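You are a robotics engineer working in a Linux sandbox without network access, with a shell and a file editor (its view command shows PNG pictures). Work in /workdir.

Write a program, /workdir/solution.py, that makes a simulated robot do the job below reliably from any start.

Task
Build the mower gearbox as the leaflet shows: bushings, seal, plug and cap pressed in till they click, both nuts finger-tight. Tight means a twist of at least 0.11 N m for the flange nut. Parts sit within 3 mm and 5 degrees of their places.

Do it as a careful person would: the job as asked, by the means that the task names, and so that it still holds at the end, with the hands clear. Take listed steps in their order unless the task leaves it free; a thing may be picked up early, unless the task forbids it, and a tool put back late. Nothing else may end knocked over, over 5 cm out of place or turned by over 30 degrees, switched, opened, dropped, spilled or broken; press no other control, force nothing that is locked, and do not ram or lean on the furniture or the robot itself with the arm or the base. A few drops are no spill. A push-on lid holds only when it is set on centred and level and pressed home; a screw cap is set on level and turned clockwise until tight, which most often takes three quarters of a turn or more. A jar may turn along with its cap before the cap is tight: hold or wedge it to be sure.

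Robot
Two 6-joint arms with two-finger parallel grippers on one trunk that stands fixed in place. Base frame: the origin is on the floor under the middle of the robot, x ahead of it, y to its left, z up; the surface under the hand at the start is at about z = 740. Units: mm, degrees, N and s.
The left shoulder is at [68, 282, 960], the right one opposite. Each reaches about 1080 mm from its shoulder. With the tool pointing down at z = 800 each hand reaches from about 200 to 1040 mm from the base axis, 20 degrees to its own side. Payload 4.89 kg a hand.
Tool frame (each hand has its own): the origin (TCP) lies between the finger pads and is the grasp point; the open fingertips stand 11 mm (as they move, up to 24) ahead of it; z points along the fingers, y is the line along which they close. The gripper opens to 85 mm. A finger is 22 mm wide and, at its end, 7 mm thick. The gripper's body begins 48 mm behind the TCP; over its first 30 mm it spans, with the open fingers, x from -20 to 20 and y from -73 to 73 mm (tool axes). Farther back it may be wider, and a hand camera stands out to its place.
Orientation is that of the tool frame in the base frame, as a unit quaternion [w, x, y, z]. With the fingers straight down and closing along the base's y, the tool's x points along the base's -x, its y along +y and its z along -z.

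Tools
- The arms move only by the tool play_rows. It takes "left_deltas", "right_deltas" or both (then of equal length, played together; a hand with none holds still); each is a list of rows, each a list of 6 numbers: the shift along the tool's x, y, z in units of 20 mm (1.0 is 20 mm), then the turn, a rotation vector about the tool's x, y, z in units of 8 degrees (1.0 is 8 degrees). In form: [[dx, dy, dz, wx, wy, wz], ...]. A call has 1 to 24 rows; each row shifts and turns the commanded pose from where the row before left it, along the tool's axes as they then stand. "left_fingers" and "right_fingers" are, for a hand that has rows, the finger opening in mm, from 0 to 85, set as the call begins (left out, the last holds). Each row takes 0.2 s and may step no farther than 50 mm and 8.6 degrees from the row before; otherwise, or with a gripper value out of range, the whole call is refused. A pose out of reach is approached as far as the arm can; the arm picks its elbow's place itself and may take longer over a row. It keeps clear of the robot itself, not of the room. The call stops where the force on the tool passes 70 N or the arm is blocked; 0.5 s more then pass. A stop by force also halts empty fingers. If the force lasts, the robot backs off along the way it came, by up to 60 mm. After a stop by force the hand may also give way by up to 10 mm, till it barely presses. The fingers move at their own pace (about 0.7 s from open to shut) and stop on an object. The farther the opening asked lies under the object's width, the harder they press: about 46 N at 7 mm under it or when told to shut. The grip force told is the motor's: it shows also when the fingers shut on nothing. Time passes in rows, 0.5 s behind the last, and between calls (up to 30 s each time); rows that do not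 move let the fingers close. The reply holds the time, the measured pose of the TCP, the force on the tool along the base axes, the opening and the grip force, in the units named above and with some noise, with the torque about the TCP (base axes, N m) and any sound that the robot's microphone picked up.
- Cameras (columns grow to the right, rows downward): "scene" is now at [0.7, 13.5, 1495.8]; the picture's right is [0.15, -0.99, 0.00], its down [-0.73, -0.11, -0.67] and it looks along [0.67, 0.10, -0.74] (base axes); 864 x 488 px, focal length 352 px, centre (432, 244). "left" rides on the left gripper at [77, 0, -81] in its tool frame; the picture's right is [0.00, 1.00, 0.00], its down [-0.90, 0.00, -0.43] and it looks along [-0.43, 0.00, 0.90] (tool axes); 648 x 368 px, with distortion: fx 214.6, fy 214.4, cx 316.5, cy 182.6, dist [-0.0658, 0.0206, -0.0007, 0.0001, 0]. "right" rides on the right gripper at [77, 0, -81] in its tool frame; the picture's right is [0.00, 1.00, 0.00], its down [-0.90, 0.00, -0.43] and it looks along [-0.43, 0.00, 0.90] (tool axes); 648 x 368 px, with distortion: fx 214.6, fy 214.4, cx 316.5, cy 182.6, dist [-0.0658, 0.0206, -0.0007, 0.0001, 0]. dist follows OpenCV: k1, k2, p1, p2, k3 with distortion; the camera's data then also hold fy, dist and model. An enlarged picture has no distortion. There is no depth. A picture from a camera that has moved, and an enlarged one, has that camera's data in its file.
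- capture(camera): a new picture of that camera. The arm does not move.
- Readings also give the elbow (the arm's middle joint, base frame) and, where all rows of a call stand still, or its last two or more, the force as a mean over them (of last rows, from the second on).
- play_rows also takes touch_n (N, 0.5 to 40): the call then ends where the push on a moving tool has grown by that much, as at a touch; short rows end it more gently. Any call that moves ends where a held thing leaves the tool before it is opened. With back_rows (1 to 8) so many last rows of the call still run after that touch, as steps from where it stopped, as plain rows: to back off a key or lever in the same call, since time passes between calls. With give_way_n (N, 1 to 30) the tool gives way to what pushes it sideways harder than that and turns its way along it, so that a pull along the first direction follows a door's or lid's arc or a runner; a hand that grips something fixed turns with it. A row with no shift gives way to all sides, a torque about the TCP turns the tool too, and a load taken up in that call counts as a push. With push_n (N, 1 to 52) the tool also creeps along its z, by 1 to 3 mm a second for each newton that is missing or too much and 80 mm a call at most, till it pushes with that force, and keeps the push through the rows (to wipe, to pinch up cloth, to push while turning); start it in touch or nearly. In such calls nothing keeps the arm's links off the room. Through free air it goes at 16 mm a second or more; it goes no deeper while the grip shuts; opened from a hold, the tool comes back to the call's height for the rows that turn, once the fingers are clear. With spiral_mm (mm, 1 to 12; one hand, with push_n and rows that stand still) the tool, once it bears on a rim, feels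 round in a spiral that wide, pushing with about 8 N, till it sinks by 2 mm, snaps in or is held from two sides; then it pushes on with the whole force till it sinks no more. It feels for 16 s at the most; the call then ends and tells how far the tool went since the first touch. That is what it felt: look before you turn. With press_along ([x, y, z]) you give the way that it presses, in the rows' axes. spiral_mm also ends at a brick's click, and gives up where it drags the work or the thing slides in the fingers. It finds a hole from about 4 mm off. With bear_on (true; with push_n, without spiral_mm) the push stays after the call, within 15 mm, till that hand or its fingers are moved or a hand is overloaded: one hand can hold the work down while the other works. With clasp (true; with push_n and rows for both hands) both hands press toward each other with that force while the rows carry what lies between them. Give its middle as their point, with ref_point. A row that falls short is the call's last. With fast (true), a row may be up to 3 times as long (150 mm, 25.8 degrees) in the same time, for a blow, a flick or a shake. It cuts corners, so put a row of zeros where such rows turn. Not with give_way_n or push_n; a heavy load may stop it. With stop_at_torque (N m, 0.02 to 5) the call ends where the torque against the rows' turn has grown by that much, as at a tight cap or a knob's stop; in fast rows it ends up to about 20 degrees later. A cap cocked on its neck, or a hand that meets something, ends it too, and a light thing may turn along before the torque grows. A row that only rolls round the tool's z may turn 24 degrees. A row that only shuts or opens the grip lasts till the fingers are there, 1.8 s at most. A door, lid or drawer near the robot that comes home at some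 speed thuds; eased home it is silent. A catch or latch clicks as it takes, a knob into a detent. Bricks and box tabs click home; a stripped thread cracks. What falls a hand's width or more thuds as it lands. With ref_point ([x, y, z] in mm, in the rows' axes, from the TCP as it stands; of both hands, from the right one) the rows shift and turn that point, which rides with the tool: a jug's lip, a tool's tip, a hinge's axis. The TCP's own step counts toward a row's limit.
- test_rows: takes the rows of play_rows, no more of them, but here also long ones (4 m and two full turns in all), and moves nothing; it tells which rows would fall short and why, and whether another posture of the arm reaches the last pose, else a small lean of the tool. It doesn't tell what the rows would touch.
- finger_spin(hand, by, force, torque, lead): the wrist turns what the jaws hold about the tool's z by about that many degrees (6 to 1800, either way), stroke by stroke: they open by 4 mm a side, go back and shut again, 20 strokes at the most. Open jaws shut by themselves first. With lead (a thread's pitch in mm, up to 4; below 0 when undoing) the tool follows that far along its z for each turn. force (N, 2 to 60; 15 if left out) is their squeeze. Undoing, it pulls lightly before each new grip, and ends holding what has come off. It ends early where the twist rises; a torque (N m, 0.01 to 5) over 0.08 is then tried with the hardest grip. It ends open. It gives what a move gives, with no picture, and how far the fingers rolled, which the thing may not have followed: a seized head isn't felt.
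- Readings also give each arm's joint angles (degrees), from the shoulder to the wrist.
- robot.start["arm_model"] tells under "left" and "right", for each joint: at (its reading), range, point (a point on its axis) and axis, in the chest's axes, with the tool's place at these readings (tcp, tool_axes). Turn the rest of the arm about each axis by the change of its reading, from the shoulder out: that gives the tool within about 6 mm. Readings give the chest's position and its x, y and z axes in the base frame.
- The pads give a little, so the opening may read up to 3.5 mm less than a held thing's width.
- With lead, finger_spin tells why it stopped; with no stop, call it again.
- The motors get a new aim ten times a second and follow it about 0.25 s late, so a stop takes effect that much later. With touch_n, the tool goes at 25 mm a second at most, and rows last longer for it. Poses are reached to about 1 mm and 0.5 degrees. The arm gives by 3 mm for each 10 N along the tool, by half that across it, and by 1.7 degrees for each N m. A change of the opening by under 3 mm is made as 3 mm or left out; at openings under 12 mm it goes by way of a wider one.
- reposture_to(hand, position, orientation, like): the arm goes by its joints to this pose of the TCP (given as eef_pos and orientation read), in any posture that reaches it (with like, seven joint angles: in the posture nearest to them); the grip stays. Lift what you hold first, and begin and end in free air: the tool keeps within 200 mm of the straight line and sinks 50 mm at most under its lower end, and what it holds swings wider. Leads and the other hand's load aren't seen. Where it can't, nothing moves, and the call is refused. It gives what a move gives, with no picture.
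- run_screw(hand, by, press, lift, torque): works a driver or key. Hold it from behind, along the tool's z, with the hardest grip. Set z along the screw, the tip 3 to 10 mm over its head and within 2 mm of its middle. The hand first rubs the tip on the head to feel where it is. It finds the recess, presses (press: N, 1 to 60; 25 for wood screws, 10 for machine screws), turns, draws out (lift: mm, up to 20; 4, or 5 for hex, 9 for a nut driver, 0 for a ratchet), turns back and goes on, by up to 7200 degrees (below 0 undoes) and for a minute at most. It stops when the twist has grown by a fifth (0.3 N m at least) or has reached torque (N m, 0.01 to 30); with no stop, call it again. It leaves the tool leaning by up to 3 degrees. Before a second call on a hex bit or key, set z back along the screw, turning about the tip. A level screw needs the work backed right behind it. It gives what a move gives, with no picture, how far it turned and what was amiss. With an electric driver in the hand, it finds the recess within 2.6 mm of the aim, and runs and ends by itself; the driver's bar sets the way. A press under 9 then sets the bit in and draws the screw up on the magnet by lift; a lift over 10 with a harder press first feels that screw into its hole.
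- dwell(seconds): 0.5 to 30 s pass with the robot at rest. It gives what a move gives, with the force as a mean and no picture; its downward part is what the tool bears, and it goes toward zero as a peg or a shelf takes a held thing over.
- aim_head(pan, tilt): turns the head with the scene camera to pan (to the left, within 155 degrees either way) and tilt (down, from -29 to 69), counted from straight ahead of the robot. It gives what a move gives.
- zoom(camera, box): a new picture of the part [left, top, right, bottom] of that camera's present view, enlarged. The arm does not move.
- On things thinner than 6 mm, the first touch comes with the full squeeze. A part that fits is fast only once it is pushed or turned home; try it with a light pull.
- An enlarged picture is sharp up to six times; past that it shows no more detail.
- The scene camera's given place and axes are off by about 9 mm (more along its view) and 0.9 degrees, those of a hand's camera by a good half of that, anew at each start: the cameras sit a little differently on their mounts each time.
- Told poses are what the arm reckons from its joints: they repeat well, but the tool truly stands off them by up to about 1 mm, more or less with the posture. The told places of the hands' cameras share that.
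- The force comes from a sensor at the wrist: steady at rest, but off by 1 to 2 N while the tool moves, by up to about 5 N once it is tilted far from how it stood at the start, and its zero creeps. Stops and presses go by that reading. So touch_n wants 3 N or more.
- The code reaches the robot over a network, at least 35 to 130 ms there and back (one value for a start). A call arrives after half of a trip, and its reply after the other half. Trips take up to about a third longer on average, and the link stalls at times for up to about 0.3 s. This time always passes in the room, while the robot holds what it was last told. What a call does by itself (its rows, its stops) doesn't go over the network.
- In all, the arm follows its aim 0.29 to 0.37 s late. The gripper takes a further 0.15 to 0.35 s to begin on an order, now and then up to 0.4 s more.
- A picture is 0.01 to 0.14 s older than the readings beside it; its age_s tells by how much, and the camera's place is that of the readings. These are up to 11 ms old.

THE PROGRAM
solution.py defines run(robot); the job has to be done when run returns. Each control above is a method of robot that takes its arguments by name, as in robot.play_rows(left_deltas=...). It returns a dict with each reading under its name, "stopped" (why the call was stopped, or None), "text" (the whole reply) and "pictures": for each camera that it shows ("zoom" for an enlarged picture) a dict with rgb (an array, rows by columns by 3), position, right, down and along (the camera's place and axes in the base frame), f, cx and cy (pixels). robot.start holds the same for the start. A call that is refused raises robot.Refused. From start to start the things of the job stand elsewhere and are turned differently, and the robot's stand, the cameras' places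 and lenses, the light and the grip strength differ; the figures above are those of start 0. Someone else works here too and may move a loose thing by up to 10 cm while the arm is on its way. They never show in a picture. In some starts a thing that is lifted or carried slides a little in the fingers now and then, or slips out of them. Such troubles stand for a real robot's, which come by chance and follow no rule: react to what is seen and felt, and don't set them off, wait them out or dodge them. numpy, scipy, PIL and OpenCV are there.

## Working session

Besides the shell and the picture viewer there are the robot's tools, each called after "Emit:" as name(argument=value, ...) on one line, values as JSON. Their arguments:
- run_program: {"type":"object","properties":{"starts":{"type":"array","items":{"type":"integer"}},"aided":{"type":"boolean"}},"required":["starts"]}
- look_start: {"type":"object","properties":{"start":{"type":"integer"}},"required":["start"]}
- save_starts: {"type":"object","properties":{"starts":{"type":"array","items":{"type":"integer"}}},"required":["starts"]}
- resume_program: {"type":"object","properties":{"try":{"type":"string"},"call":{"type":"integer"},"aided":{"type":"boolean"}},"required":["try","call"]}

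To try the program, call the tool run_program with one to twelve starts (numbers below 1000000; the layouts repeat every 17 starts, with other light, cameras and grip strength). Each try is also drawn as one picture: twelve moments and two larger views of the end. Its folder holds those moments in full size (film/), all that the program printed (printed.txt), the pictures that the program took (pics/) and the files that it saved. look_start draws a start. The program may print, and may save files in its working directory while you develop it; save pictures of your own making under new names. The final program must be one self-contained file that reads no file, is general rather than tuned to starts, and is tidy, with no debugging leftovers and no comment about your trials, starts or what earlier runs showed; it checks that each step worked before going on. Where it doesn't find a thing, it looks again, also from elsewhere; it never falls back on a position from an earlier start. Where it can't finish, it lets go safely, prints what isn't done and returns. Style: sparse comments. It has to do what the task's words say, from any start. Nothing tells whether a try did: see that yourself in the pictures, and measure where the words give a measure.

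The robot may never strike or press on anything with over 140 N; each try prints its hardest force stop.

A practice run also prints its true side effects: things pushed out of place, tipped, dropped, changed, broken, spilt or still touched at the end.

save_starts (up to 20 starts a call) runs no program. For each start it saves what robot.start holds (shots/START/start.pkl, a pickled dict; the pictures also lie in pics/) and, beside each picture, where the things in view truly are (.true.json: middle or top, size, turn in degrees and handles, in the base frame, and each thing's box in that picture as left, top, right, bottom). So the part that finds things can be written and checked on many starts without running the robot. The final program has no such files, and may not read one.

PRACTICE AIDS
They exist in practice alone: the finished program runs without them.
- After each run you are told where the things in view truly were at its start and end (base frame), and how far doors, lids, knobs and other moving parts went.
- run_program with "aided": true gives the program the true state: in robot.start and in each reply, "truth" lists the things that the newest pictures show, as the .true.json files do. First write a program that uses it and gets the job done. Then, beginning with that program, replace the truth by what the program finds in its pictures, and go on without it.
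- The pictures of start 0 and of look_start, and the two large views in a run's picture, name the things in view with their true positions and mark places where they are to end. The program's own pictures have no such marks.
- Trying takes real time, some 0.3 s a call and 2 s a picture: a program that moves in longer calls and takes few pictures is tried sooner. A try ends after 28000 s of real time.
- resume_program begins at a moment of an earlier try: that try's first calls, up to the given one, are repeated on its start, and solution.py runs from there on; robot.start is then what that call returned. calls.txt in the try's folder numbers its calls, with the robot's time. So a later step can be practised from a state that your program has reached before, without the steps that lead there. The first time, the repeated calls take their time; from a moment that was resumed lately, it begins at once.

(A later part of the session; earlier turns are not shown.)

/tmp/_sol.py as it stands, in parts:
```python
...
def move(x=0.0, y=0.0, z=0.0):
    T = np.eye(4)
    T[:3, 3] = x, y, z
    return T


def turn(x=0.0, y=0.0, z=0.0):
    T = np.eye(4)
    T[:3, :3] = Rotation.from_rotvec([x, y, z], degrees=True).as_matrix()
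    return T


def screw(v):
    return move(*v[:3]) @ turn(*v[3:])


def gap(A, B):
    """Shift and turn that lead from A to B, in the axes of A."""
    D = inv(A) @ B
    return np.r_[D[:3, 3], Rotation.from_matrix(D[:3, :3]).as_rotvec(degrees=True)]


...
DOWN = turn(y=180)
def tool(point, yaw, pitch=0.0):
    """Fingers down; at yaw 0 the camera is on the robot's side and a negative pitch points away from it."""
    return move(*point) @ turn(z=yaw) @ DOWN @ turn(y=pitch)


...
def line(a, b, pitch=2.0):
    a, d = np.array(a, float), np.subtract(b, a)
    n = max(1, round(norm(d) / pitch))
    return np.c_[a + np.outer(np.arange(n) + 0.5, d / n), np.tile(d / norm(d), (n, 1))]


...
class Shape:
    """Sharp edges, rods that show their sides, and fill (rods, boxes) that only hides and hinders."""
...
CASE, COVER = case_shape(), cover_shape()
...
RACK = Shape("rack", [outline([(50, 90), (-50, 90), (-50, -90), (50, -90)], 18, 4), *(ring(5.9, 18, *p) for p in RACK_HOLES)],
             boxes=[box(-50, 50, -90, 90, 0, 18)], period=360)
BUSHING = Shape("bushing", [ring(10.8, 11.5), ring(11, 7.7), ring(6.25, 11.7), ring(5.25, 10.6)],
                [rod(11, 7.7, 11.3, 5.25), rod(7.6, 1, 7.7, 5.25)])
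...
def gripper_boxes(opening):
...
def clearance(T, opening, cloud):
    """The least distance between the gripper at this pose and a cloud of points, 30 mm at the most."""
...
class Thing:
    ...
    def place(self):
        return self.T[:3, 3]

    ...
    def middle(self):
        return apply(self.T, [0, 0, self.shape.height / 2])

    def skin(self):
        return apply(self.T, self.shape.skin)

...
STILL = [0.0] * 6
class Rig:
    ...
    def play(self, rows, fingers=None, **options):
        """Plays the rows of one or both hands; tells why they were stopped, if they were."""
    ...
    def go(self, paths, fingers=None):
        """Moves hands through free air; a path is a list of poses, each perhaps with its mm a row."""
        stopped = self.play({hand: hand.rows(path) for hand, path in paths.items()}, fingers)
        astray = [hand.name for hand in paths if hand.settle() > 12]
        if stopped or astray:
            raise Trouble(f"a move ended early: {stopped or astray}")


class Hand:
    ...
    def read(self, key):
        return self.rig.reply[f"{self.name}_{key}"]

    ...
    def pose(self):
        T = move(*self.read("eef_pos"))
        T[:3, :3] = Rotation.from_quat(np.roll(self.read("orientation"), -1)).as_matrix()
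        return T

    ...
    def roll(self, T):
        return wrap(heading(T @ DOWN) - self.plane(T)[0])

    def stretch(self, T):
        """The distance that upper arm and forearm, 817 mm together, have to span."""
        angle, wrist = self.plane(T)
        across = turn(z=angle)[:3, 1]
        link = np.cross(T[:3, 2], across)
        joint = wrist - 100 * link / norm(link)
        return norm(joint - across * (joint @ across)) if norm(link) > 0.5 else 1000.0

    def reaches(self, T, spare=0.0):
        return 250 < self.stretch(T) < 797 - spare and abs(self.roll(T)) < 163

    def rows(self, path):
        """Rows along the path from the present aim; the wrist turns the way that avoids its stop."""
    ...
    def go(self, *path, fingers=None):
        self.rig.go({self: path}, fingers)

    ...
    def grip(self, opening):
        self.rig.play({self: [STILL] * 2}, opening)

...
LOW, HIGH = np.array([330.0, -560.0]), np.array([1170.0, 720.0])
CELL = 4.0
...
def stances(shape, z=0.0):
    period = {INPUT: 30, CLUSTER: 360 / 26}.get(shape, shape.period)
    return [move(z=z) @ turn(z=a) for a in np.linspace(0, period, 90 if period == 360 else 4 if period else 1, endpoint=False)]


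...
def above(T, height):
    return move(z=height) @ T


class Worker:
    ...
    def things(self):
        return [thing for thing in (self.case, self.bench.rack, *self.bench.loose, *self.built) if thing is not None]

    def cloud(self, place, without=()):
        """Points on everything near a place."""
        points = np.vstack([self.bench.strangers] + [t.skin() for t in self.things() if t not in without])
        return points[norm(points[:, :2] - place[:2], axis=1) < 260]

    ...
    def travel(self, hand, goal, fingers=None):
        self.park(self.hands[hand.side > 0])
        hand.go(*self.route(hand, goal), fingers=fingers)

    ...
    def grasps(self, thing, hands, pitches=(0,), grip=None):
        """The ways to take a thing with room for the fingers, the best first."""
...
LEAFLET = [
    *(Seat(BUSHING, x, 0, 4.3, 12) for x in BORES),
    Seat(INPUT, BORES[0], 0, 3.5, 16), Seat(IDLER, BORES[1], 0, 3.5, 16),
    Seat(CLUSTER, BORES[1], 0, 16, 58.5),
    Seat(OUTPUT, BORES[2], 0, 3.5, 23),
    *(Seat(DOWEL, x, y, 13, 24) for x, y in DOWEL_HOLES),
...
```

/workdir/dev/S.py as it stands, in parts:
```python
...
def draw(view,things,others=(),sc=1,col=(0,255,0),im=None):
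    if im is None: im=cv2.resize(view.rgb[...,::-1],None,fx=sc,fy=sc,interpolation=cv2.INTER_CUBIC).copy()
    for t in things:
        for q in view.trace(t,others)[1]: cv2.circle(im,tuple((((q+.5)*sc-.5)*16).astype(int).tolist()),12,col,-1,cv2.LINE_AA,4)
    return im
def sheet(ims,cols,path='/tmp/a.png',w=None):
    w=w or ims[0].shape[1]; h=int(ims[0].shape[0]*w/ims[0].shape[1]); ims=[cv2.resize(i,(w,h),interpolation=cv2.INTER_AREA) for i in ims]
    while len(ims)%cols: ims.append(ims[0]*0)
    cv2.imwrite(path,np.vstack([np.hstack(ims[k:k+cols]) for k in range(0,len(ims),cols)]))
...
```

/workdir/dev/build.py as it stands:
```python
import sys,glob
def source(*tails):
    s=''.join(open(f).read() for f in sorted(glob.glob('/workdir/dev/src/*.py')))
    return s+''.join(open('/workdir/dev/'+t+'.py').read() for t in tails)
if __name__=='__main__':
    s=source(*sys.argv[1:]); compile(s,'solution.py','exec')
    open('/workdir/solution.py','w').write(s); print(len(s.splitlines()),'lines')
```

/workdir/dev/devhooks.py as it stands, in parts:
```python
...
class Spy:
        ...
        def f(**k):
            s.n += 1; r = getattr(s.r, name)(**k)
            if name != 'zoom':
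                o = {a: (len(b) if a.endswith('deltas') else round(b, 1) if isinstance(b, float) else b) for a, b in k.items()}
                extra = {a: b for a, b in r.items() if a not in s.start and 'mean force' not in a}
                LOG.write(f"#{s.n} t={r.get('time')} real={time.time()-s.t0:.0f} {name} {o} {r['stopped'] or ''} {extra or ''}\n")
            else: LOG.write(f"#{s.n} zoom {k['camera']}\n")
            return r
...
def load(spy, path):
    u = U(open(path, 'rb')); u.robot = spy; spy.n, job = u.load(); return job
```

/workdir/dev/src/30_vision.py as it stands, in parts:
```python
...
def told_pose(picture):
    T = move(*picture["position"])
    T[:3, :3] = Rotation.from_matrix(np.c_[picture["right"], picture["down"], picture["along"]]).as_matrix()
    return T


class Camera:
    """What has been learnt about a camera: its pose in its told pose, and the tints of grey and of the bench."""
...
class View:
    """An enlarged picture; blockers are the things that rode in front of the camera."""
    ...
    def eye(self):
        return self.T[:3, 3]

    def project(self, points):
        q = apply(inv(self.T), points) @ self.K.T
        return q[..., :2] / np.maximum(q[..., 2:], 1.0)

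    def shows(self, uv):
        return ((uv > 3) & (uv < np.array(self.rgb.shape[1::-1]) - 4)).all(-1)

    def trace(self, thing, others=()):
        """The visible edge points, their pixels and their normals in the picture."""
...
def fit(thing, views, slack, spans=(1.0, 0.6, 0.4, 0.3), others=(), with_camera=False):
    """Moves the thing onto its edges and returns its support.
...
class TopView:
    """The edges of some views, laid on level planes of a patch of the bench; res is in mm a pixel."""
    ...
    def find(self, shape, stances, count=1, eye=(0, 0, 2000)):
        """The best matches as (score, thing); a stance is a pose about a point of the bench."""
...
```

```bash
cd /workdir; df -h . | tail -1; du -sh runs; cat > /tmp/t6.py <<'E'
exec(open('/workdir/dev/S.py').read())
def pic(f):
    j=json.load(open(f+'.json')); j['rgb']=cv2.imread(f+'.png')[...,::-1].copy(); return j
cam=Camera(); cam.fix=screw([ 1.05,4.55,-5.29,0.66,-0.28,0.03])
mount=move(77,0,-81); mount[:3,:3]=np.c_[[0,1,0],[-0.9011,0,-0.4336],[-0.4336,0,0.9011]]
ims=[]
for n in ('064','067'):
    p=pic('runs/011_start7/pics/%s_zoom'%n); tcp=told_pose(p)@inv(mount)
    fingers=Thing(Shape('g',[],boxes=gripper_boxes(21.5)[3:]),tcp)
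    v=View(p,cam,[fingers]); t=Thing(BUSHING,tcp@move(0.76,0.61,31.4)@DOWN)
    pads=Thing(Shape('p',[line((x,s*10.75,-14),(x,s*10.75,24)) for x in(11,-11) for s in(1,-1)]+[line((11,s*18,-14),(11,s*18,24)) for s in(1,-1)]+[line((11,s*10.75,24),(11,s*18,24)) for s in(1,-1)]),tcp)
    im=draw(v,[t],sc=1.5); im=draw(View(p,cam),[pads],sc=1.5,col=(255,255,0),im=im); ims.append(im)
    q=fit(t,[v],(1.5,1.5,1.5,1,1,4),(1.5,1.2,.8,.5,.3)); print(q,gap(tcp@DOWN,t.T)); ims.append(draw(v,[t],sc=1.5))
sheet(ims,2,w=800)
E
python3 /tmp/t6.py
```

```text
/dev/vda        252G  2.0G   80G   3% /
551M	runs
0.7458154745992912 [ -0.71   0.24 -32.19   0.46   0.05   0.  ]
0.8569091024865341 [ -0.78   0.17 -32.16  -0.02   0.78   0.  ]
```

View /tmp/a.png

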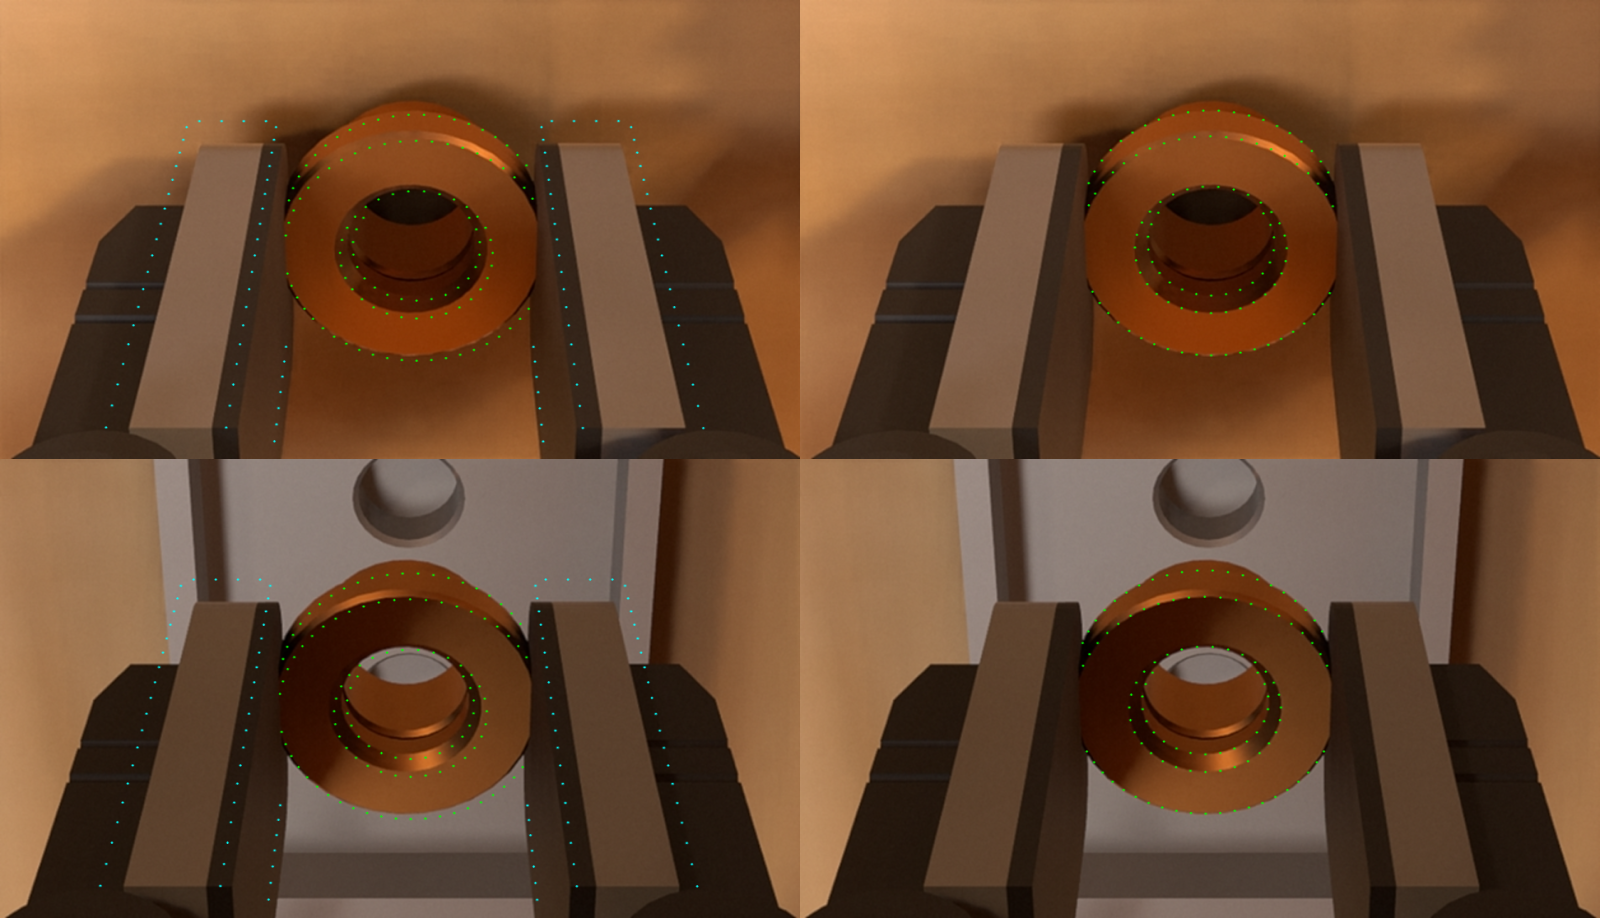

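```bash
cd /workdir; cat >> dev/S.py <<'E'
class _U(pickle.Unpickler):
    def persistent_load(s,k): return None if k=='robot' else globals()[k]
    def find_class(s,m,n): return globals()[n] if n in globals() and not m.startswith(('numpy','builtins')) else super().find_class(m,n)
def load_state(p): return _U(open(p,'rb')).load()[1]
def note(*a): print('   ',*a)
def bench_map(job,sc=3):
    B=job.bench; im=np.dstack([B.free*110]*3).astype('u1'); im=cv2.resize(im,None,fx=sc,fy=sc,interpolation=cv2.INTER_NEAREST)
    for p in B.strangers: ij=np.int32((p[:2]-LOW)/CELL*sc+.5); im[ij[0]:ij[0]+sc,ij[1]:ij[1]+sc,2]=min(80+p[2]-740,255)
    for t in job.things(): ij=np.int32((t.skin()[:,:2]-LOW)/CELL*sc+.5); im[ij[:,0],ij[:,1]]=(0,255,0)
    return np.ascontiguousarray(im[::-1,::-1])
E
cat > /tmp/t7.py <<'E'
exec(open('/workdir/dev/S.py').read())
job=load_state('runs/011_start5/state_0.pkl')
cv2.imwrite('/tmp/a.png',bench_map(job))
for t in job.bench.loose:
    if t.shape is BUSHING:
        pl=job.grasps(t,job.hands); print(t.place,len(pl))
seat=LEAFLET[0]
for yaw in range(0,360,90):
    T=job.case.T@move(seat.x,0,10.8+24+3)@turn(z=yaw)@DOWN
    print(yaw,[(h.reaches(T),round(h.stretch(T)),round(h.roll(T))) for h in job.hands],clearance(T,31,job.cloud(job.case.place)),clearance(T,31,job.case.skin()),clearance(T,31,job.bench.strangers))
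E
python3 /tmp/t7.py
```

```text
[781.    19.   738.87] 28
[876.    97.   739.98] 21
[545.   388.   739.98] 22
0 [(np.False_, 919, -72), (np.False_, 881, -106)] 3.3499999999997954 3.3499999999997954 10.255815921960966
90 [(np.False_, 919, 18), (np.False_, 881, -16)] -3.5200000000000458 -3.5200000000000458 19.67597652650278
180 [(np.False_, 919, 108), (np.False_, 881, 74)] 3.3499999999997954 3.3499999999997954 18.56105896538313
270 [(np.False_, 919, -162), (np.False_, 881, 164)] -3.5200000000000458 -3.5200000000000458 15.678515471647987
```

View /tmp/a.png

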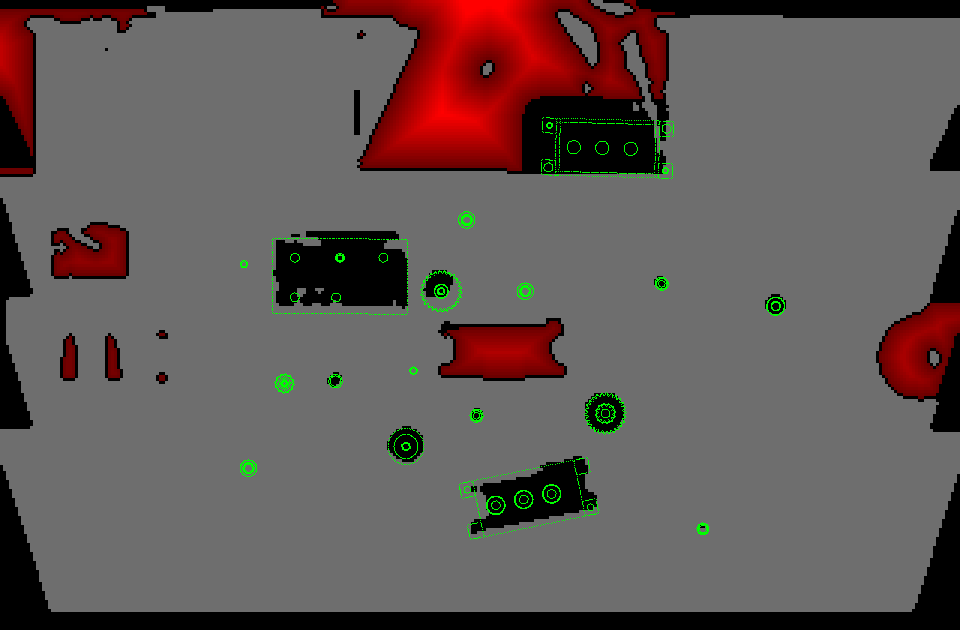

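```bash
cd /workdir; cat >> dev/S.py <<'E'
def pic(f):
    j=json.load(open(f+'.json')); j['rgb']=cv2.imread(f+'.png')[...,::-1].copy(); return j
MOUNT=move(77,0,-81); MOUNT[:3,:3]=np.c_[[0,1,0],[-0.9011,0,-0.4336],[-0.4336,0,0.9011]]
def view_file(f,cam,w=85):
    p=pic(f); return View(p,cam,[Thing(Shape('g',[],boxes=gripper_boxes(w)[3:]),told_pose(p)@inv(MOUNT))])
def zooms(d): return [f[:-4] for f in sorted(glob.glob(d+'/pics/*_zoom.png'))]
def scan_views(d):
    z=zooms(d)[:16]; cams=[Camera(),Camera()]
    return [[view_file(f,cams[k]) for f in z[k::2]] for k in (0,1)]
E
cat > /tmp/t8.py <<'E'
exec(open('/workdir/dev/S.py').read())
for d in ['runs/011_start5','runs/011_start7']+sorted(glob.glob('runs/009_*')):
    views=sum(scan_views(d),[]); top=TopView(views,LOW,HIGH,3,740); t0=time.time()
    for sh in (CASE,COVER,RACK):
        out=[]
        for sc,t in top.find(sh,stances(sh),5):
            vs=[v for v in views if v.shows(v.project(t.middle[None])).all()]
            q=[fit(Thing(sh,t.T),[v],(6,6,6,.3,.3,4),(9,6,4,3,2,1.5)) for v in vs]
            out.append('%.2f %s %s'%(sc,t.place[:2].round(),np.round(q,2)))
        print(d[5:],sh.name,' | '.join(out[:4]))
    print(time.time()-t0)
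views=sum(scan_views('runs/011_start5'),[])
sheet([v.rgb[...,::-1].copy() for v in views],4,w=400)
E
python3 /tmp/t8.py
```

```text
011_start5 case 0.31 [972. -92.] [0.41] | 0.28 [696.  46.] [0.4  0.67] | 0.26 [972. -41.] [0.23] | 0.24 [507.   4.] [0.35 0.15]
011_start5 cover 0.36 [507.   7.] [0.13 0.89] | 0.35 [957. -92.] [0.34] | 0.27 [960. -44.] [0.34] | 0.26 [990. 118.] [0.2  0.17]
011_start5 rack 0.58 [798. 268.] [0.88 0.87] | 0.26 [798. 325.] [0.34 0.34] | 0.25 [849. 271.] [0.32 0.3 ] | 0.24 [798. 211.] [0.34]
1.318026065826416
011_start7 case 0.39 [636.  76.] [0.93 0.55] | 0.24 [ 801. -242.] [0.27 0.25] | 0.21 [ 636. -461.] [0.15] | 0.21 [915.  34.] [0.19 0.28 0.34 0.3 ]
011_start7 cover 0.42 [ 801. -242.] [0.79 0.9 ] | 0.27 [648. 586.] [0.25] | 0.25 [606. 493.] [0.19] | 0.24 [633.  73.] [0.21 0.3 ]
011_start7 rack 0.41 [750. 316.] [0.94 0.9  0.9  0.93] | 0.25 [639. 550.] [0.31] | 0.21 [639. 607.] [0.36] | 0.20 [750. 259.] [0.53 0.26 0.36 0.48]
1.4250361919403076
009_start0 case 0.32 [576. 250.] [0.2  0.97] | 0.19 [1152.  -71.] [0.21] | 0.17 [816. -14.] [0.11 0.38] | 0.16 [657. 574.] [0.26 0.17]
009_start0 cover 0.27 [813. -14.] [0.03 0.91] | 0.25 [576. 256.] [0.28 0.31 0.52] | 0.20 [1140.   94.] [0.2] | 0.19 [579. 208.] [0.2 0.2]
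009_start0 rack 0.23 [801. 364.] [0.25 0.71 0.63] | 0.17 [690. 658.] [0.2  0.36] | 0.17 [834. 631.] [0.32 0.19] | 0.17 [684. 595.] [0.33 0.16]
1.4029417037963867
009_start1 case 0.38 [765. 199.] [0.21 0.95] | 0.26 [804. 196.] [0.46 0.36] | 0.21 [1110.   34.] [0.18] | 0.19 [ 831. -149.] [0.24 0.2  0.32]
009_start1 cover 0.39 [ 831. -149.] [0.03 0.85 0.9 ] | 0.25 [768. 196.] [0.45 0.52] | 0.19 [1119.  304.] [0.24] | 0.19 [ 855. -116.] [0.1  0.42 0.36 0.64]
009_start1 rack 0.39 [846. 367.] [0.26 0.89 0.88] | 0.17 [897. 370.] [0.26 0.49 0.3  0.22 0.5 ] | 0.17 [1110.   64.] [0.24 0.03] | 0.16 [885. 556.] [0.4  0.15 0.21]
1.5443942546844482
009_start10 case 0.33 [915.   4.] [0.05 0.91] | 0.24 [ 621. -338.] [0.11 0.38] | 0.20 [1116. -209.] [0.17] | 0.18 [1116. -158.] [0.23]
009_start10 cover 0.36 [ 621. -338.] [0.03 0.94] | 0.21 [1086. -125.] [0.25 0.14 0.13] | 0.21 [1122.   49.] [0.23 0.15] | 0.20 [1104.   10.] [0.22 0.24]
009_start10 rack 0.34 [900. 214.] [0.12 0.9  0.92] | 0.18 [915. -11.] [0.35 0.29 0.21 0.29] | 0.17 [1113. -179.] [0.23] | 0.16 [936. 376.] [0.35 0.18 0.18]
1.3968310356140137
009_start12 case 0.22 [696.  70.] [0.23 0.92 0.21] | 0.18 [819. 511.] [0.23 0.19] | 0.18 [1125. -128.] [0.18] | 0.18 [1128. -179.] [0.16]
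009_start12 cover 0.29 [ 921. -221.] [0.   0.81 0.87] | 0.22 [1098.  -95.] [0.25 0.13] | 0.22 [1110.   43.] [0.18 0.23] | 0.20 [1131.   97.] [0.2]
009_start12 rack 0.43 [900. 268.] [0.35 0.97 0.9  0.93] | 0.18 [897. 331.] [0.17 0.2  0.3  0.28 0.31] | 0.18 [ 810. -515.] [0.2  0.07] | 0.17 [759. 526.] [0.21 0.29]
1.447350025177002
009_start2 case 0.28 [852. -17.] [0.19 0.91 0.65] | 0.18 [849. -59.] [0.35 0.21] | 0.17 [1011.  -92.] [0.18 0.28] | 0.17 [1116.  301.] [0.23]
009_start2 cover 0.30 [ 816. -266.] [0.04 0.84 0.91] | 0.21 [816. -32.] [ 0.34 -0.01] | 0.19 [972. 295.] [0.2  0.21 0.23] | 0.19 [945. 244.] [0.24 0.11]
009_start2 rack 0.27 [852. 217.] [0.25 0.88] | 0.18 [1140. -125.] [0.27] | 0.18 [852. 160.] [0.2  0.15 0.28] | 0.17 [846. -38.] [0.4  0.26]
1.4200091361999512
009_start3 case 0.38 [609.  97.] [0.81 0.93 0.93] | 0.19 [1029.   43.] [0.25 0.17 0.25] | 0.18 [648.  94.] [0.31 0.32 0.19] | 0.16 [558. 100.] [0.22 0.28 0.45 0.44 0.18]
009_start3 cover 0.34 [ 840. -125.] [0.12 0.87 0.3 ] | 0.22 [1080.  244.] [0.28 0.08 0.25] | 0.19 [1047.  301.] [0.04 0.18 0.08] | 0.18 [603.  94.] [0.43 0.22 0.23]
009_start3 rack 0.50 [852. 364.] [0.8  0.87 0.88] | 0.23 [903. 364.] [0.45 0.46 0.32 0.28 0.54] | 0.23 [852. 421.] [0.32 0.33 0.64] | 0.22 [852. 307.] [0.36 0.42 0.38]
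1.6200425624847412
009_start4 case 0.32 [687. -47.] [0.8  0.61] | 0.19 [ 951. -119.] [0.18 0.4 ] | 0.18 [1152. -134.] [0.22] | 0.17 [1146. -182.] [0.05]
009_start4 cover 0.39 [ 666. -356.] [0.72 0.86] | 0.24 [ 660. -395.] [0.47 0.44] | 0.23 [ 672. -305.] [0.34 0.31] | 0.22 [ 939. -101.] [0.24 0.28]
009_start4 rack 0.32 [801. 220.] [0.19 0.88] | 0.17 [ 669. -353.] [0.31 0.33] | 0.17 [ 453. -113.] [0.24 0.14] | 0.16 [798. 163.] [0.21 0.37]
1.3320841789245605
009_start8 case 0.27 [867. 208.] [0.06 0.91 0.95] | 0.17 [924. -14.] [0.16 0.1 ] | 0.17 [1128.  298.] [0.18] | 0.17 [906. 205.] [0.09 0.36 0.38]
009_start8 cover 0.32 [915. -11.] [0.18 0.83 0.86 0.81] | 0.20 [1143. -341.] [0.32] | 0.20 [1110.  640.] [0.34] | 0.19 [783. 193.] [0.42 0.03]
009_start8 rack 0.37 [900. 361.] [0.16 0.93 0.92 0.88 0.96] | 0.18 [1104.  322.] [0.23] | 0.18 [1113. -395.] [0.42] | 0.17 [1065.  -20.] [0.26 0.15 0.2 ]
1.4916908740997314
```

View /tmp/a.png

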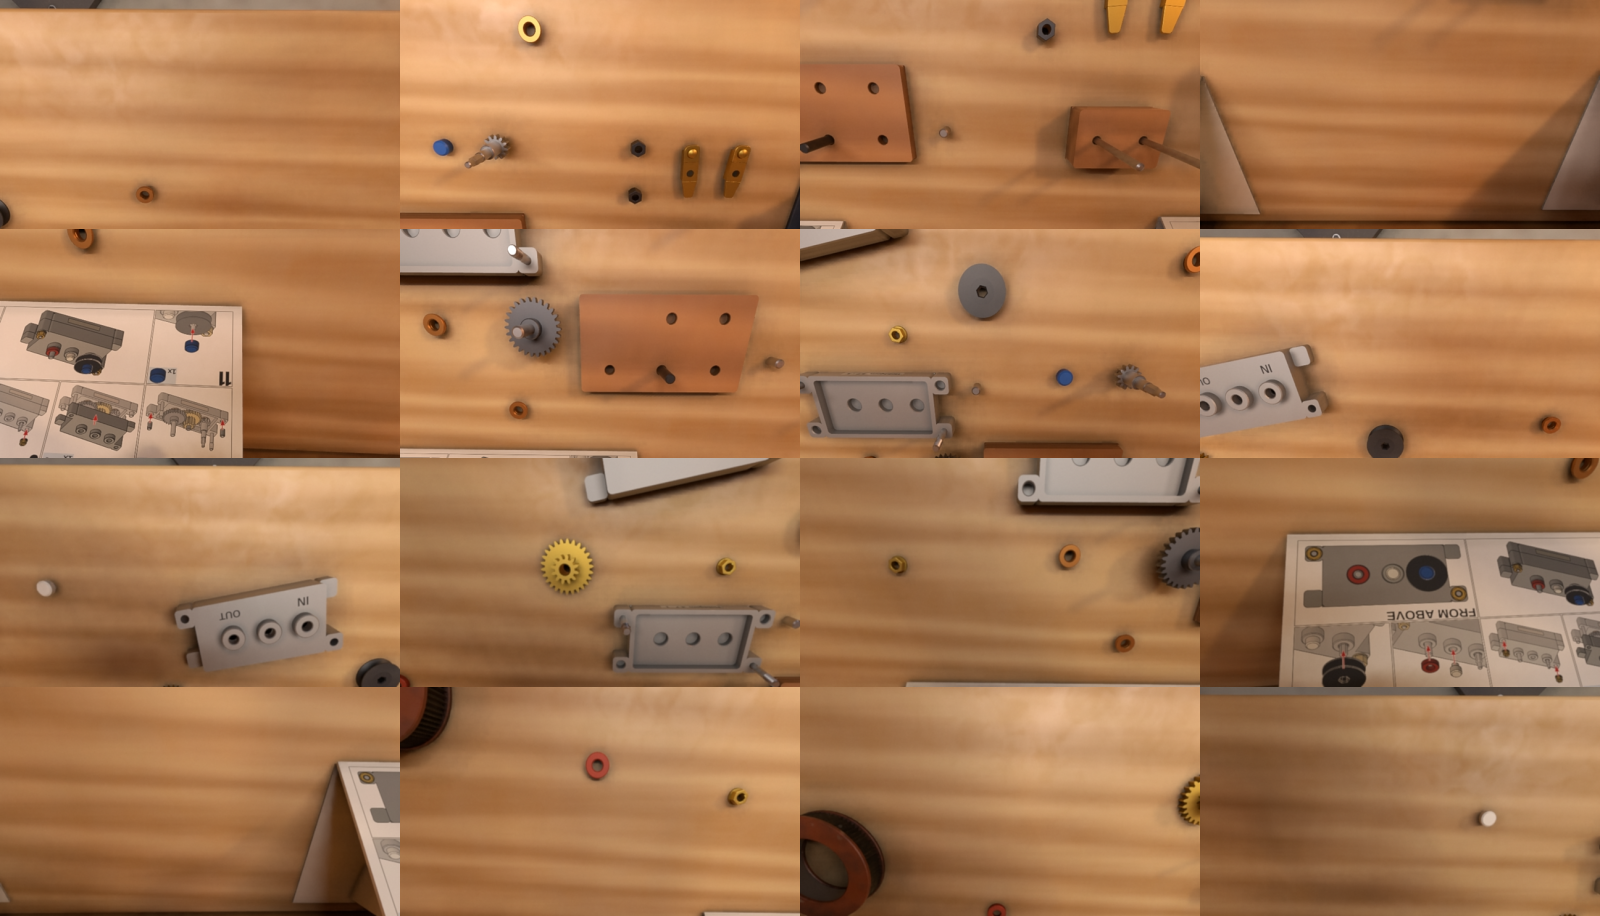

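```bash
cd /workdir; cat > dev/devhooks.py <<'E'

import pickle, time, os, traceback
np.set_printoptions(suppress=True, precision=2, linewidth=250)
LOG = open('log.txt', 'w', buffering=1)
def note(*a):
    LOG.write('      ' + ' '.join('%.2f' % x if isinstance(x, (float, np.floating)) else str(x) for x in a) + '\n')
class Spy:
    def __init__(s, robot, n=0): s.r, s.n, s.start, s.Refused, s.t0 = robot, n, robot.start, robot.Refused, time.time(); s.known = None
    def __getattr__(s, name):
        def f(**k):
            s.n += 1; r = getattr(s.r, name)(**k)
            if name not in ('zoom', 'capture'):
                o = ' '.join(f"{a}={len(b) if a.endswith('deltas') else round(b, 1) if isinstance(b, float) else b}" for a, b in k.items()).replace('_deltas', '')
                hs = [h for h in ('left', 'right') if h + '_deltas' in k or k.get('hand') == h]
                st = ' '.join(f"{r[h + '_eef_pos']} F{r[h + '_ft_force']} w{r[h + '_gripper_width']}" for h in hs)
                extra = [l for l in r['text'].split('\n') if not l.startswith(('time', 'left_', 'right_', 'left joints', 'right joints', 'chest', 'head pan'))]
                LOG.write(f"#{s.n} t={r.get('time')} r={time.time()-s.t0:.0f} {name.replace('play_rows', '')} {o} {st} {' | '.join(extra).replace('the force on the tool changed by as much as was asked; the commanded pose now lies on the row' + chr(39) + 's line, as far along as the tool got', 'TOUCH')}\n")
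            return r
        return f
class P(pickle.Pickler):
    def persistent_id(s, o):
        if isinstance(o, Spy): return 'robot'
        if isinstance(o, (type, Shape, Grip)):
            for k, v in globals().items():
                if v is o: return k
class U(pickle.Unpickler):
    def persistent_load(s, k): return s.robot if k == 'robot' else globals()[k]
def save(job, tag):
    n = job.rig.robot.n
    P(open(f'state_{tag}.pkl', 'wb')).dump((n, job)); LOG.write(f'=== state {tag} at call {n}\n')
def load(spy, path):
    u = U(open(path, 'rb')); u.robot = spy; spy.n, job = u.load(); return job
def show(tag, view, things, others=()):
    """dev: overlay picture and everything needed to refit offline"""
    os.makedirs('v', exist_ok=True); n = len(os.listdir('v')) // 2
    im = np.ascontiguousarray(view.rgb[..., ::-1]).copy(); raw = cv2.imencode('.png', im)[1]
    for t in things:
        for q in view.trace(t, others)[1]: cv2.circle(im, tuple((q * 16).astype(int).tolist()), 10, (0, 255, 0), -1, cv2.LINE_AA, 4)
    cv2.imwrite(f'v/{n:03d}_{tag}.jpg', im)
    P(open(f'v/{n:03d}_{tag}.pkl', 'wb')).dump(dict(png=raw, told=view.told, K=view.K, camera=view.camera, blockers=view.blockers, things=list(things), others=list(others)))
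    note('view', n, tag)
E
cat > dev/tail_x.py <<'E'
def run(robot):
    spy = Spy(robot); job = load(spy, '/workdir/runs/011_start7/state_0.pkl')
    hand = job.hands[0]; rig = job.rig
    job.travel(hand, tool((600, 380, 900), 20))
    hand.go((tool((600, 380, 860), 20), 20))
    T0 = hand.pose; cmd = np.eye(4)
    def step(rows, tag):
        nonlocal cmd
        for r in rows: cmd = cmd @ screw(r)
        rig.play({hand: [(np.array(r) / [20, 20, 20, 8, 8, 8]).tolist() for r in rows]})
        note(tag, 'cmd', gap(np.eye(4), cmd), 'err', gap(T0 @ cmd, hand.pose))
    Z = [0] * 6
    step([Z], 'still')
    for k in range(4): step([[0.3, 0, 0, 0, 0, 0]], 'x.3')
    step([[0, 0.6, 0, 0, 0, 0], Z, Z], 'y.6')
    step([[0, 0.6, 0, 0, 0, 0], Z, Z], 'y.6')
    step([[0, 0, 6, 0, 0, 0]] * 2, 'z6x2')
    step([Z, Z], 'still')
    step([[0, 0, -3, 0, 0, 0]] * 4, 'z-3x4')
    step([[0.5, 0, 10, 0, 0, 0]], 'z10')
    step([[0, 0, -1, 0, 0, 0]] * 10, 'z-1x10')
    step([[30, 0, 0, 0, 0, 0]] * 2, 'x60')
    step([Z, Z], 'still')
    step([[-30, 0, 0, 0, 0, 0]] * 2, 'x-60')
    step([[0, 0, 4, 0, 0, 0]], 'z4')
    step([[0, 30, 0, 0, 0, 7]] * 2, 'y60')
    step([[0, 0, 4, 0, 0, 0]], 'z4')
    step([[0, -30, 0, 0, 0, -7]] * 2, 'y-60')
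    step([[0, 0, 0, 0, 0, 0.3]], 'rz.3'); step([[0, 0, 0, 0, 0, 0.3]], 'rz.3'); step([[0, 0, 0, 0, 0, 2]], 'rz2')
    hand.aim = hand.pose
    hand.grip(0)
    goal = tool((600, 380, 740 + 24), 20)
    hand.go((above(goal, 8), 12))
    rig.play({hand: hand.rows([(above(goal, -6), 4)])}, touch_n=6); note('touch', hand.pose[2, 3])
    rig.play({hand: [STILL] * 2})
    rig.play({hand: [STILL] * 10}, push_n=45)
    rig.play({hand: [STILL] * 2})
    for k in range(5): rig.play({hand: [[0, 0, -0.2, 0, 0, 0]] + [STILL]})
    rig.play({hand: [[0, 0, .2, 0, 0, 0]] * 8}, touch_n=40)
    rig.play({hand: [STILL] * 2})
    for k in range(3): rig.play({hand: [[0, 0, -0.3, 0, 0, 0]] + [STILL]})
    rig.play({hand: [[0, 0, -1, 0, 0, 0]] * 2})
E
python3 dev/build.py devhooks tail_x
```

```text
1245 lines
```

Emit:
resume_program(try="011_start7", call=47)

```text
start 7: the program ran to its end; ended at 120 s after 42 calls; force stops 0; side effects: none; picture: runs/012_start7/film.png
truly, at the start (base frame, mm): gear case middle [637.0, 73.0, 775.0], turned -95.0 degrees; input shaft middle [795.0, 498.0, 786.0], turned -50.0 degrees; idler shaft middle [775.0, 315.0, 773.0], turned -90.0 degrees; cluster gear middle [501.0, 56.0, 756.0], turned 168.0 degrees; output gear middle [530.0, 241.0, 784.0], turned 3.0 degrees; dowel pin middle [739.0, 75.0, 750.0], turned -166.0 degrees; dowel pin middle [604.0, 303.0, 750.0], turned 33.0 degrees; gear cover middle [806.0, -241.0, 762.0], turned -174.0 degrees; drive pulley middle [618.0, 453.0, 747.0], turned 128.0 degrees; bronze bushing middle [754.0, 179.0, 746.0], turned -12.0 degrees; bronze bushing middle [764.0, 38.0, 746.0], turned 135.0 degrees; bronze bushing middle [548.0, 152.0, 746.0], turned -175.0 degrees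; flange nut middle [621.0, -99.0, 746.0], turned -122.0 degrees; flange nut middle [660.0, -285.0, 746.0], turned -83.0 degrees; oil seal middle [574.0, -71.0, 744.0], turned -106.0 degrees; vent plug middle [843.0, 145.0, 749.0], turned 37.0 degrees
truly, at the end (base frame, mm): gear case middle [637.0, 73.0, 775.0], turned -95.0 degrees; input shaft middle [795.0, 498.0, 786.0], turned -50.0 degrees; idler shaft middle [775.0, 315.0, 773.0], turned -90.0 degrees; cluster gear middle [501.0, 56.0, 756.0], turned 168.0 degrees; output gear middle [530.0, 241.0, 784.0], turned 3.0 degrees; dowel pin middle [739.0, 75.0, 750.0], turned -166.0 degrees; dowel pin middle [604.0, 303.0, 750.0], turned 33.0 degrees; gear cover middle [806.0, -241.0, 762.0], turned -174.0 degrees; drive pulley middle [618.0, 453.0, 747.0], turned 128.0 degrees; bronze bushing middle [754.0, 179.0, 746.0], turned -12.0 degrees; bronze bushing middle [764.0, 38.0, 746.0], turned 135.0 degrees; bronze bushing middle [548.0, 152.0, 746.0], turned -175.0 degrees; flange nut middle [621.0, -99.0, 746.0], turned -122.0 degrees; flange nut middle [660.0, -285.0, 746.0], turned -83.0 degrees; oil seal middle [574.0, -71.0, 744.0], turned -106.0 degrees; vent plug middle [843.0, 145.0, 749.0], turned 37.0 degrees
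```

```bash
cd /workdir; cut -c1-200 runs/012_start7/log.txt | awk 'NR>2' | grep -v "^#[5-6][0-9] " 
```

```text
      still cmd [0. 0. 0. 0. 0. 0.] err [-0.07 -0.98  0.8  -0.   -0.   -0.  ]
      x.3 cmd [0.3 0.  0.  0.  0.  0. ] err [-0.37 -0.98  0.8   0.11  0.02  0.  ]
      x.3 cmd [0.6 0.  0.  0.  0.  0. ] err [-0.67 -0.98  0.8   0.11  0.02  0.  ]
      x.3 cmd [0.9 0.  0.  0.  0.  0. ] err [ 0.08 -1.24  0.7   0.11  0.02  0.  ]
      x.3 cmd [1.2 0.  0.  0.  0.  0. ] err [-0.22 -1.24  0.7   0.11  0.02  0.  ]
      y.6 cmd [1.2 0.6 0.  0.  0.  0. ] err [-0.22 -0.67  0.6   0.11  0.02  0.  ]
      y.6 cmd [1.2 1.2 0.  0.  0.  0. ] err [-0.22 -1.27  0.7   0.11  0.02  0.  ]
      z6x2 cmd [ 1.2  1.2 12.   0.   0.   0. ] err [-0.08 -0.26  0.6  -0.   -0.   -0.  ]
      still cmd [ 1.2  1.2 12.   0.   0.   0. ] err [-0.17 -0.29  0.6   0.11  0.02  0.  ]
      z-3x4 cmd [1.2 1.2 0.  0.  0.  0. ] err [-0.27 -0.55  0.3   0.11  0.02  0.  ]
      z10 cmd [ 1.7  1.2 10.   0.   0.   0. ] err [ 0.32 -0.68 -0.1  -0.   -0.   -0.  ]
      z-1x10 cmd [1.7 1.2 0.  0.  0.  0. ] err [ 0.21 -0.62  0.8   0.11  0.02  0.  ]
      x60 cmd [61.7  1.2  0.   0.   0.   0. ] err [ 0.08 -1.27  0.02  0.15 -0.21  0.  ]
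      still cmd [61.7  1.2  0.   0.   0.   0. ] err [-0.11 -1.33  0.32 -0.   -0.   -0.  ]
      x-60 cmd [1.7 1.2 0.  0.  0.  0. ] err [-0.22 -0.88  0.2  -0.02  0.11  0.  ]
      z4 cmd [1.7 1.2 4.  0.  0.  0. ] err [-0.36 -0.82  0.5   0.11  0.02  0.  ]
      y60 cmd [-1.96 60.98  4.    0.    0.   14.  ] err [ 0.06 -0.93  0.02  0.1   0.01 -0.26]
      z4 cmd [-1.96 60.98  8.    0.    0.   14.  ] err [ 0.02 -0.63  0.22 -0.13  0.11 -0.26]
      y-60 cmd [ 8.96  2.09  8.    0.    0.   -0.  ] err [ 0.1  -0.74  0.32 -0.38  0.17 -0.34]
#70 t=93.3 r=67  left=1 [590.5, 379.7, 852.0] F[-0.1, 0.4, -0.2] w85.3 
      rz.3 cmd [8.96 2.09 8.   0.   0.   0.3 ] err [-0.03 -0.36  0.12 -0.13  0.09 -0.53]
#71 t=94.3 r=69  left=1 [590.5, 379.7, 852.0] F[-0.3, 0.4, -0.5] w85.3 
      rz.3 cmd [8.96 2.09 8.   0.   0.   0.6 ] err [-0.04 -0.36  0.12 -0.13  0.09 -0.37]
#72 t=95.2 r=71  left=1 [590.5, 379.6, 851.9] F[0.2, 1.1, -0.2] w85.3 
      rz2 cmd [8.96 2.09 8.   0.   0.   2.6 ] err [-0.02 -0.45  0.22 -0.13  0.1  -0.04]
#73 t=97.4 r=74  left=2 left_fingers=0.0 [590.5, 379.6, 851.9] F[0.3, 0.8, -0.1] w0.0 
#74 t=99.6 r=80  left=7 [600.8, 379.8, 772.7] F[0.1, -0.3, -0.2] w0.0 
#75 t=101.2 r=84  touch_n=6 left=4 [600.0, 379.6, 763.2] F[0.6, -0.7, 0.6] w0.0 stopped in row 4 (left hand): TOUCH
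      touch 763.20
#76 t=102.3 r=87  left=2 [600.0, 379.6, 763.2] F[0.4, -0.7, 0.4] w0.0 
#77 t=105.1 r=95  push_n=45 left=10 [600.2, 379.6, 763.0] F[-9.2, -1.1, 45.1] w0.0 
#78 t=106.2 r=99  left=2 [600.2, 379.6, 763.0] F[-9.5, -0.7, 45.3] w0.0 
#79 t=107.4 r=102  left=2 [600.2, 379.7, 763.0] F[-7.8, -0.7, 35.3] w0.0 
#80 t=108.6 r=106  left=2 [600.2, 379.7, 763.0] F[-5.4, -0.4, 25.5] w0.0 
#81 t=109.7 r=110  left=2 [600.2, 379.7, 763.0] F[-2.7, -0.5, 15.3] w0.0 
#82 t=110.9 r=113  left=2 [600.2, 379.7, 763.1] F[-0.3, -0.2, 5.6] w0.0 
#83 t=112.1 r=116  left=2 [600.1, 379.5, 764.8] F[0.1, -0.2, -0.1] w0.0 
#84 t=114.0 r=121  touch_n=40 left=8 [600.8, 379.8, 763.0] F[1.1, -0.2, 2.0] w0.0 stopped in row 6 (left hand): TOUCH
#85 t=115.1 r=123  left=2 [600.7, 379.8, 763.0] F[0.4, 0.1, 3.3] w0.0 
#86 t=116.3 r=126  left=2 [600.0, 379.5, 767.8] F[0.1, 0.0, -0.5] w0.0 
#87 t=117.5 r=129  left=2 [599.7, 379.5, 774.2] F[-0.1, -0.1, -0.5] w0.0 
#88 t=118.6 r=134  left=2 [599.8, 379.3, 780.4] F[0.3, -0.3, -0.9] w0.0 
#89 t=119.8 r=138  left=2 [599.7, 380.2, 820.2] F[0.5, 0.3, -0.8] w0.0 
```

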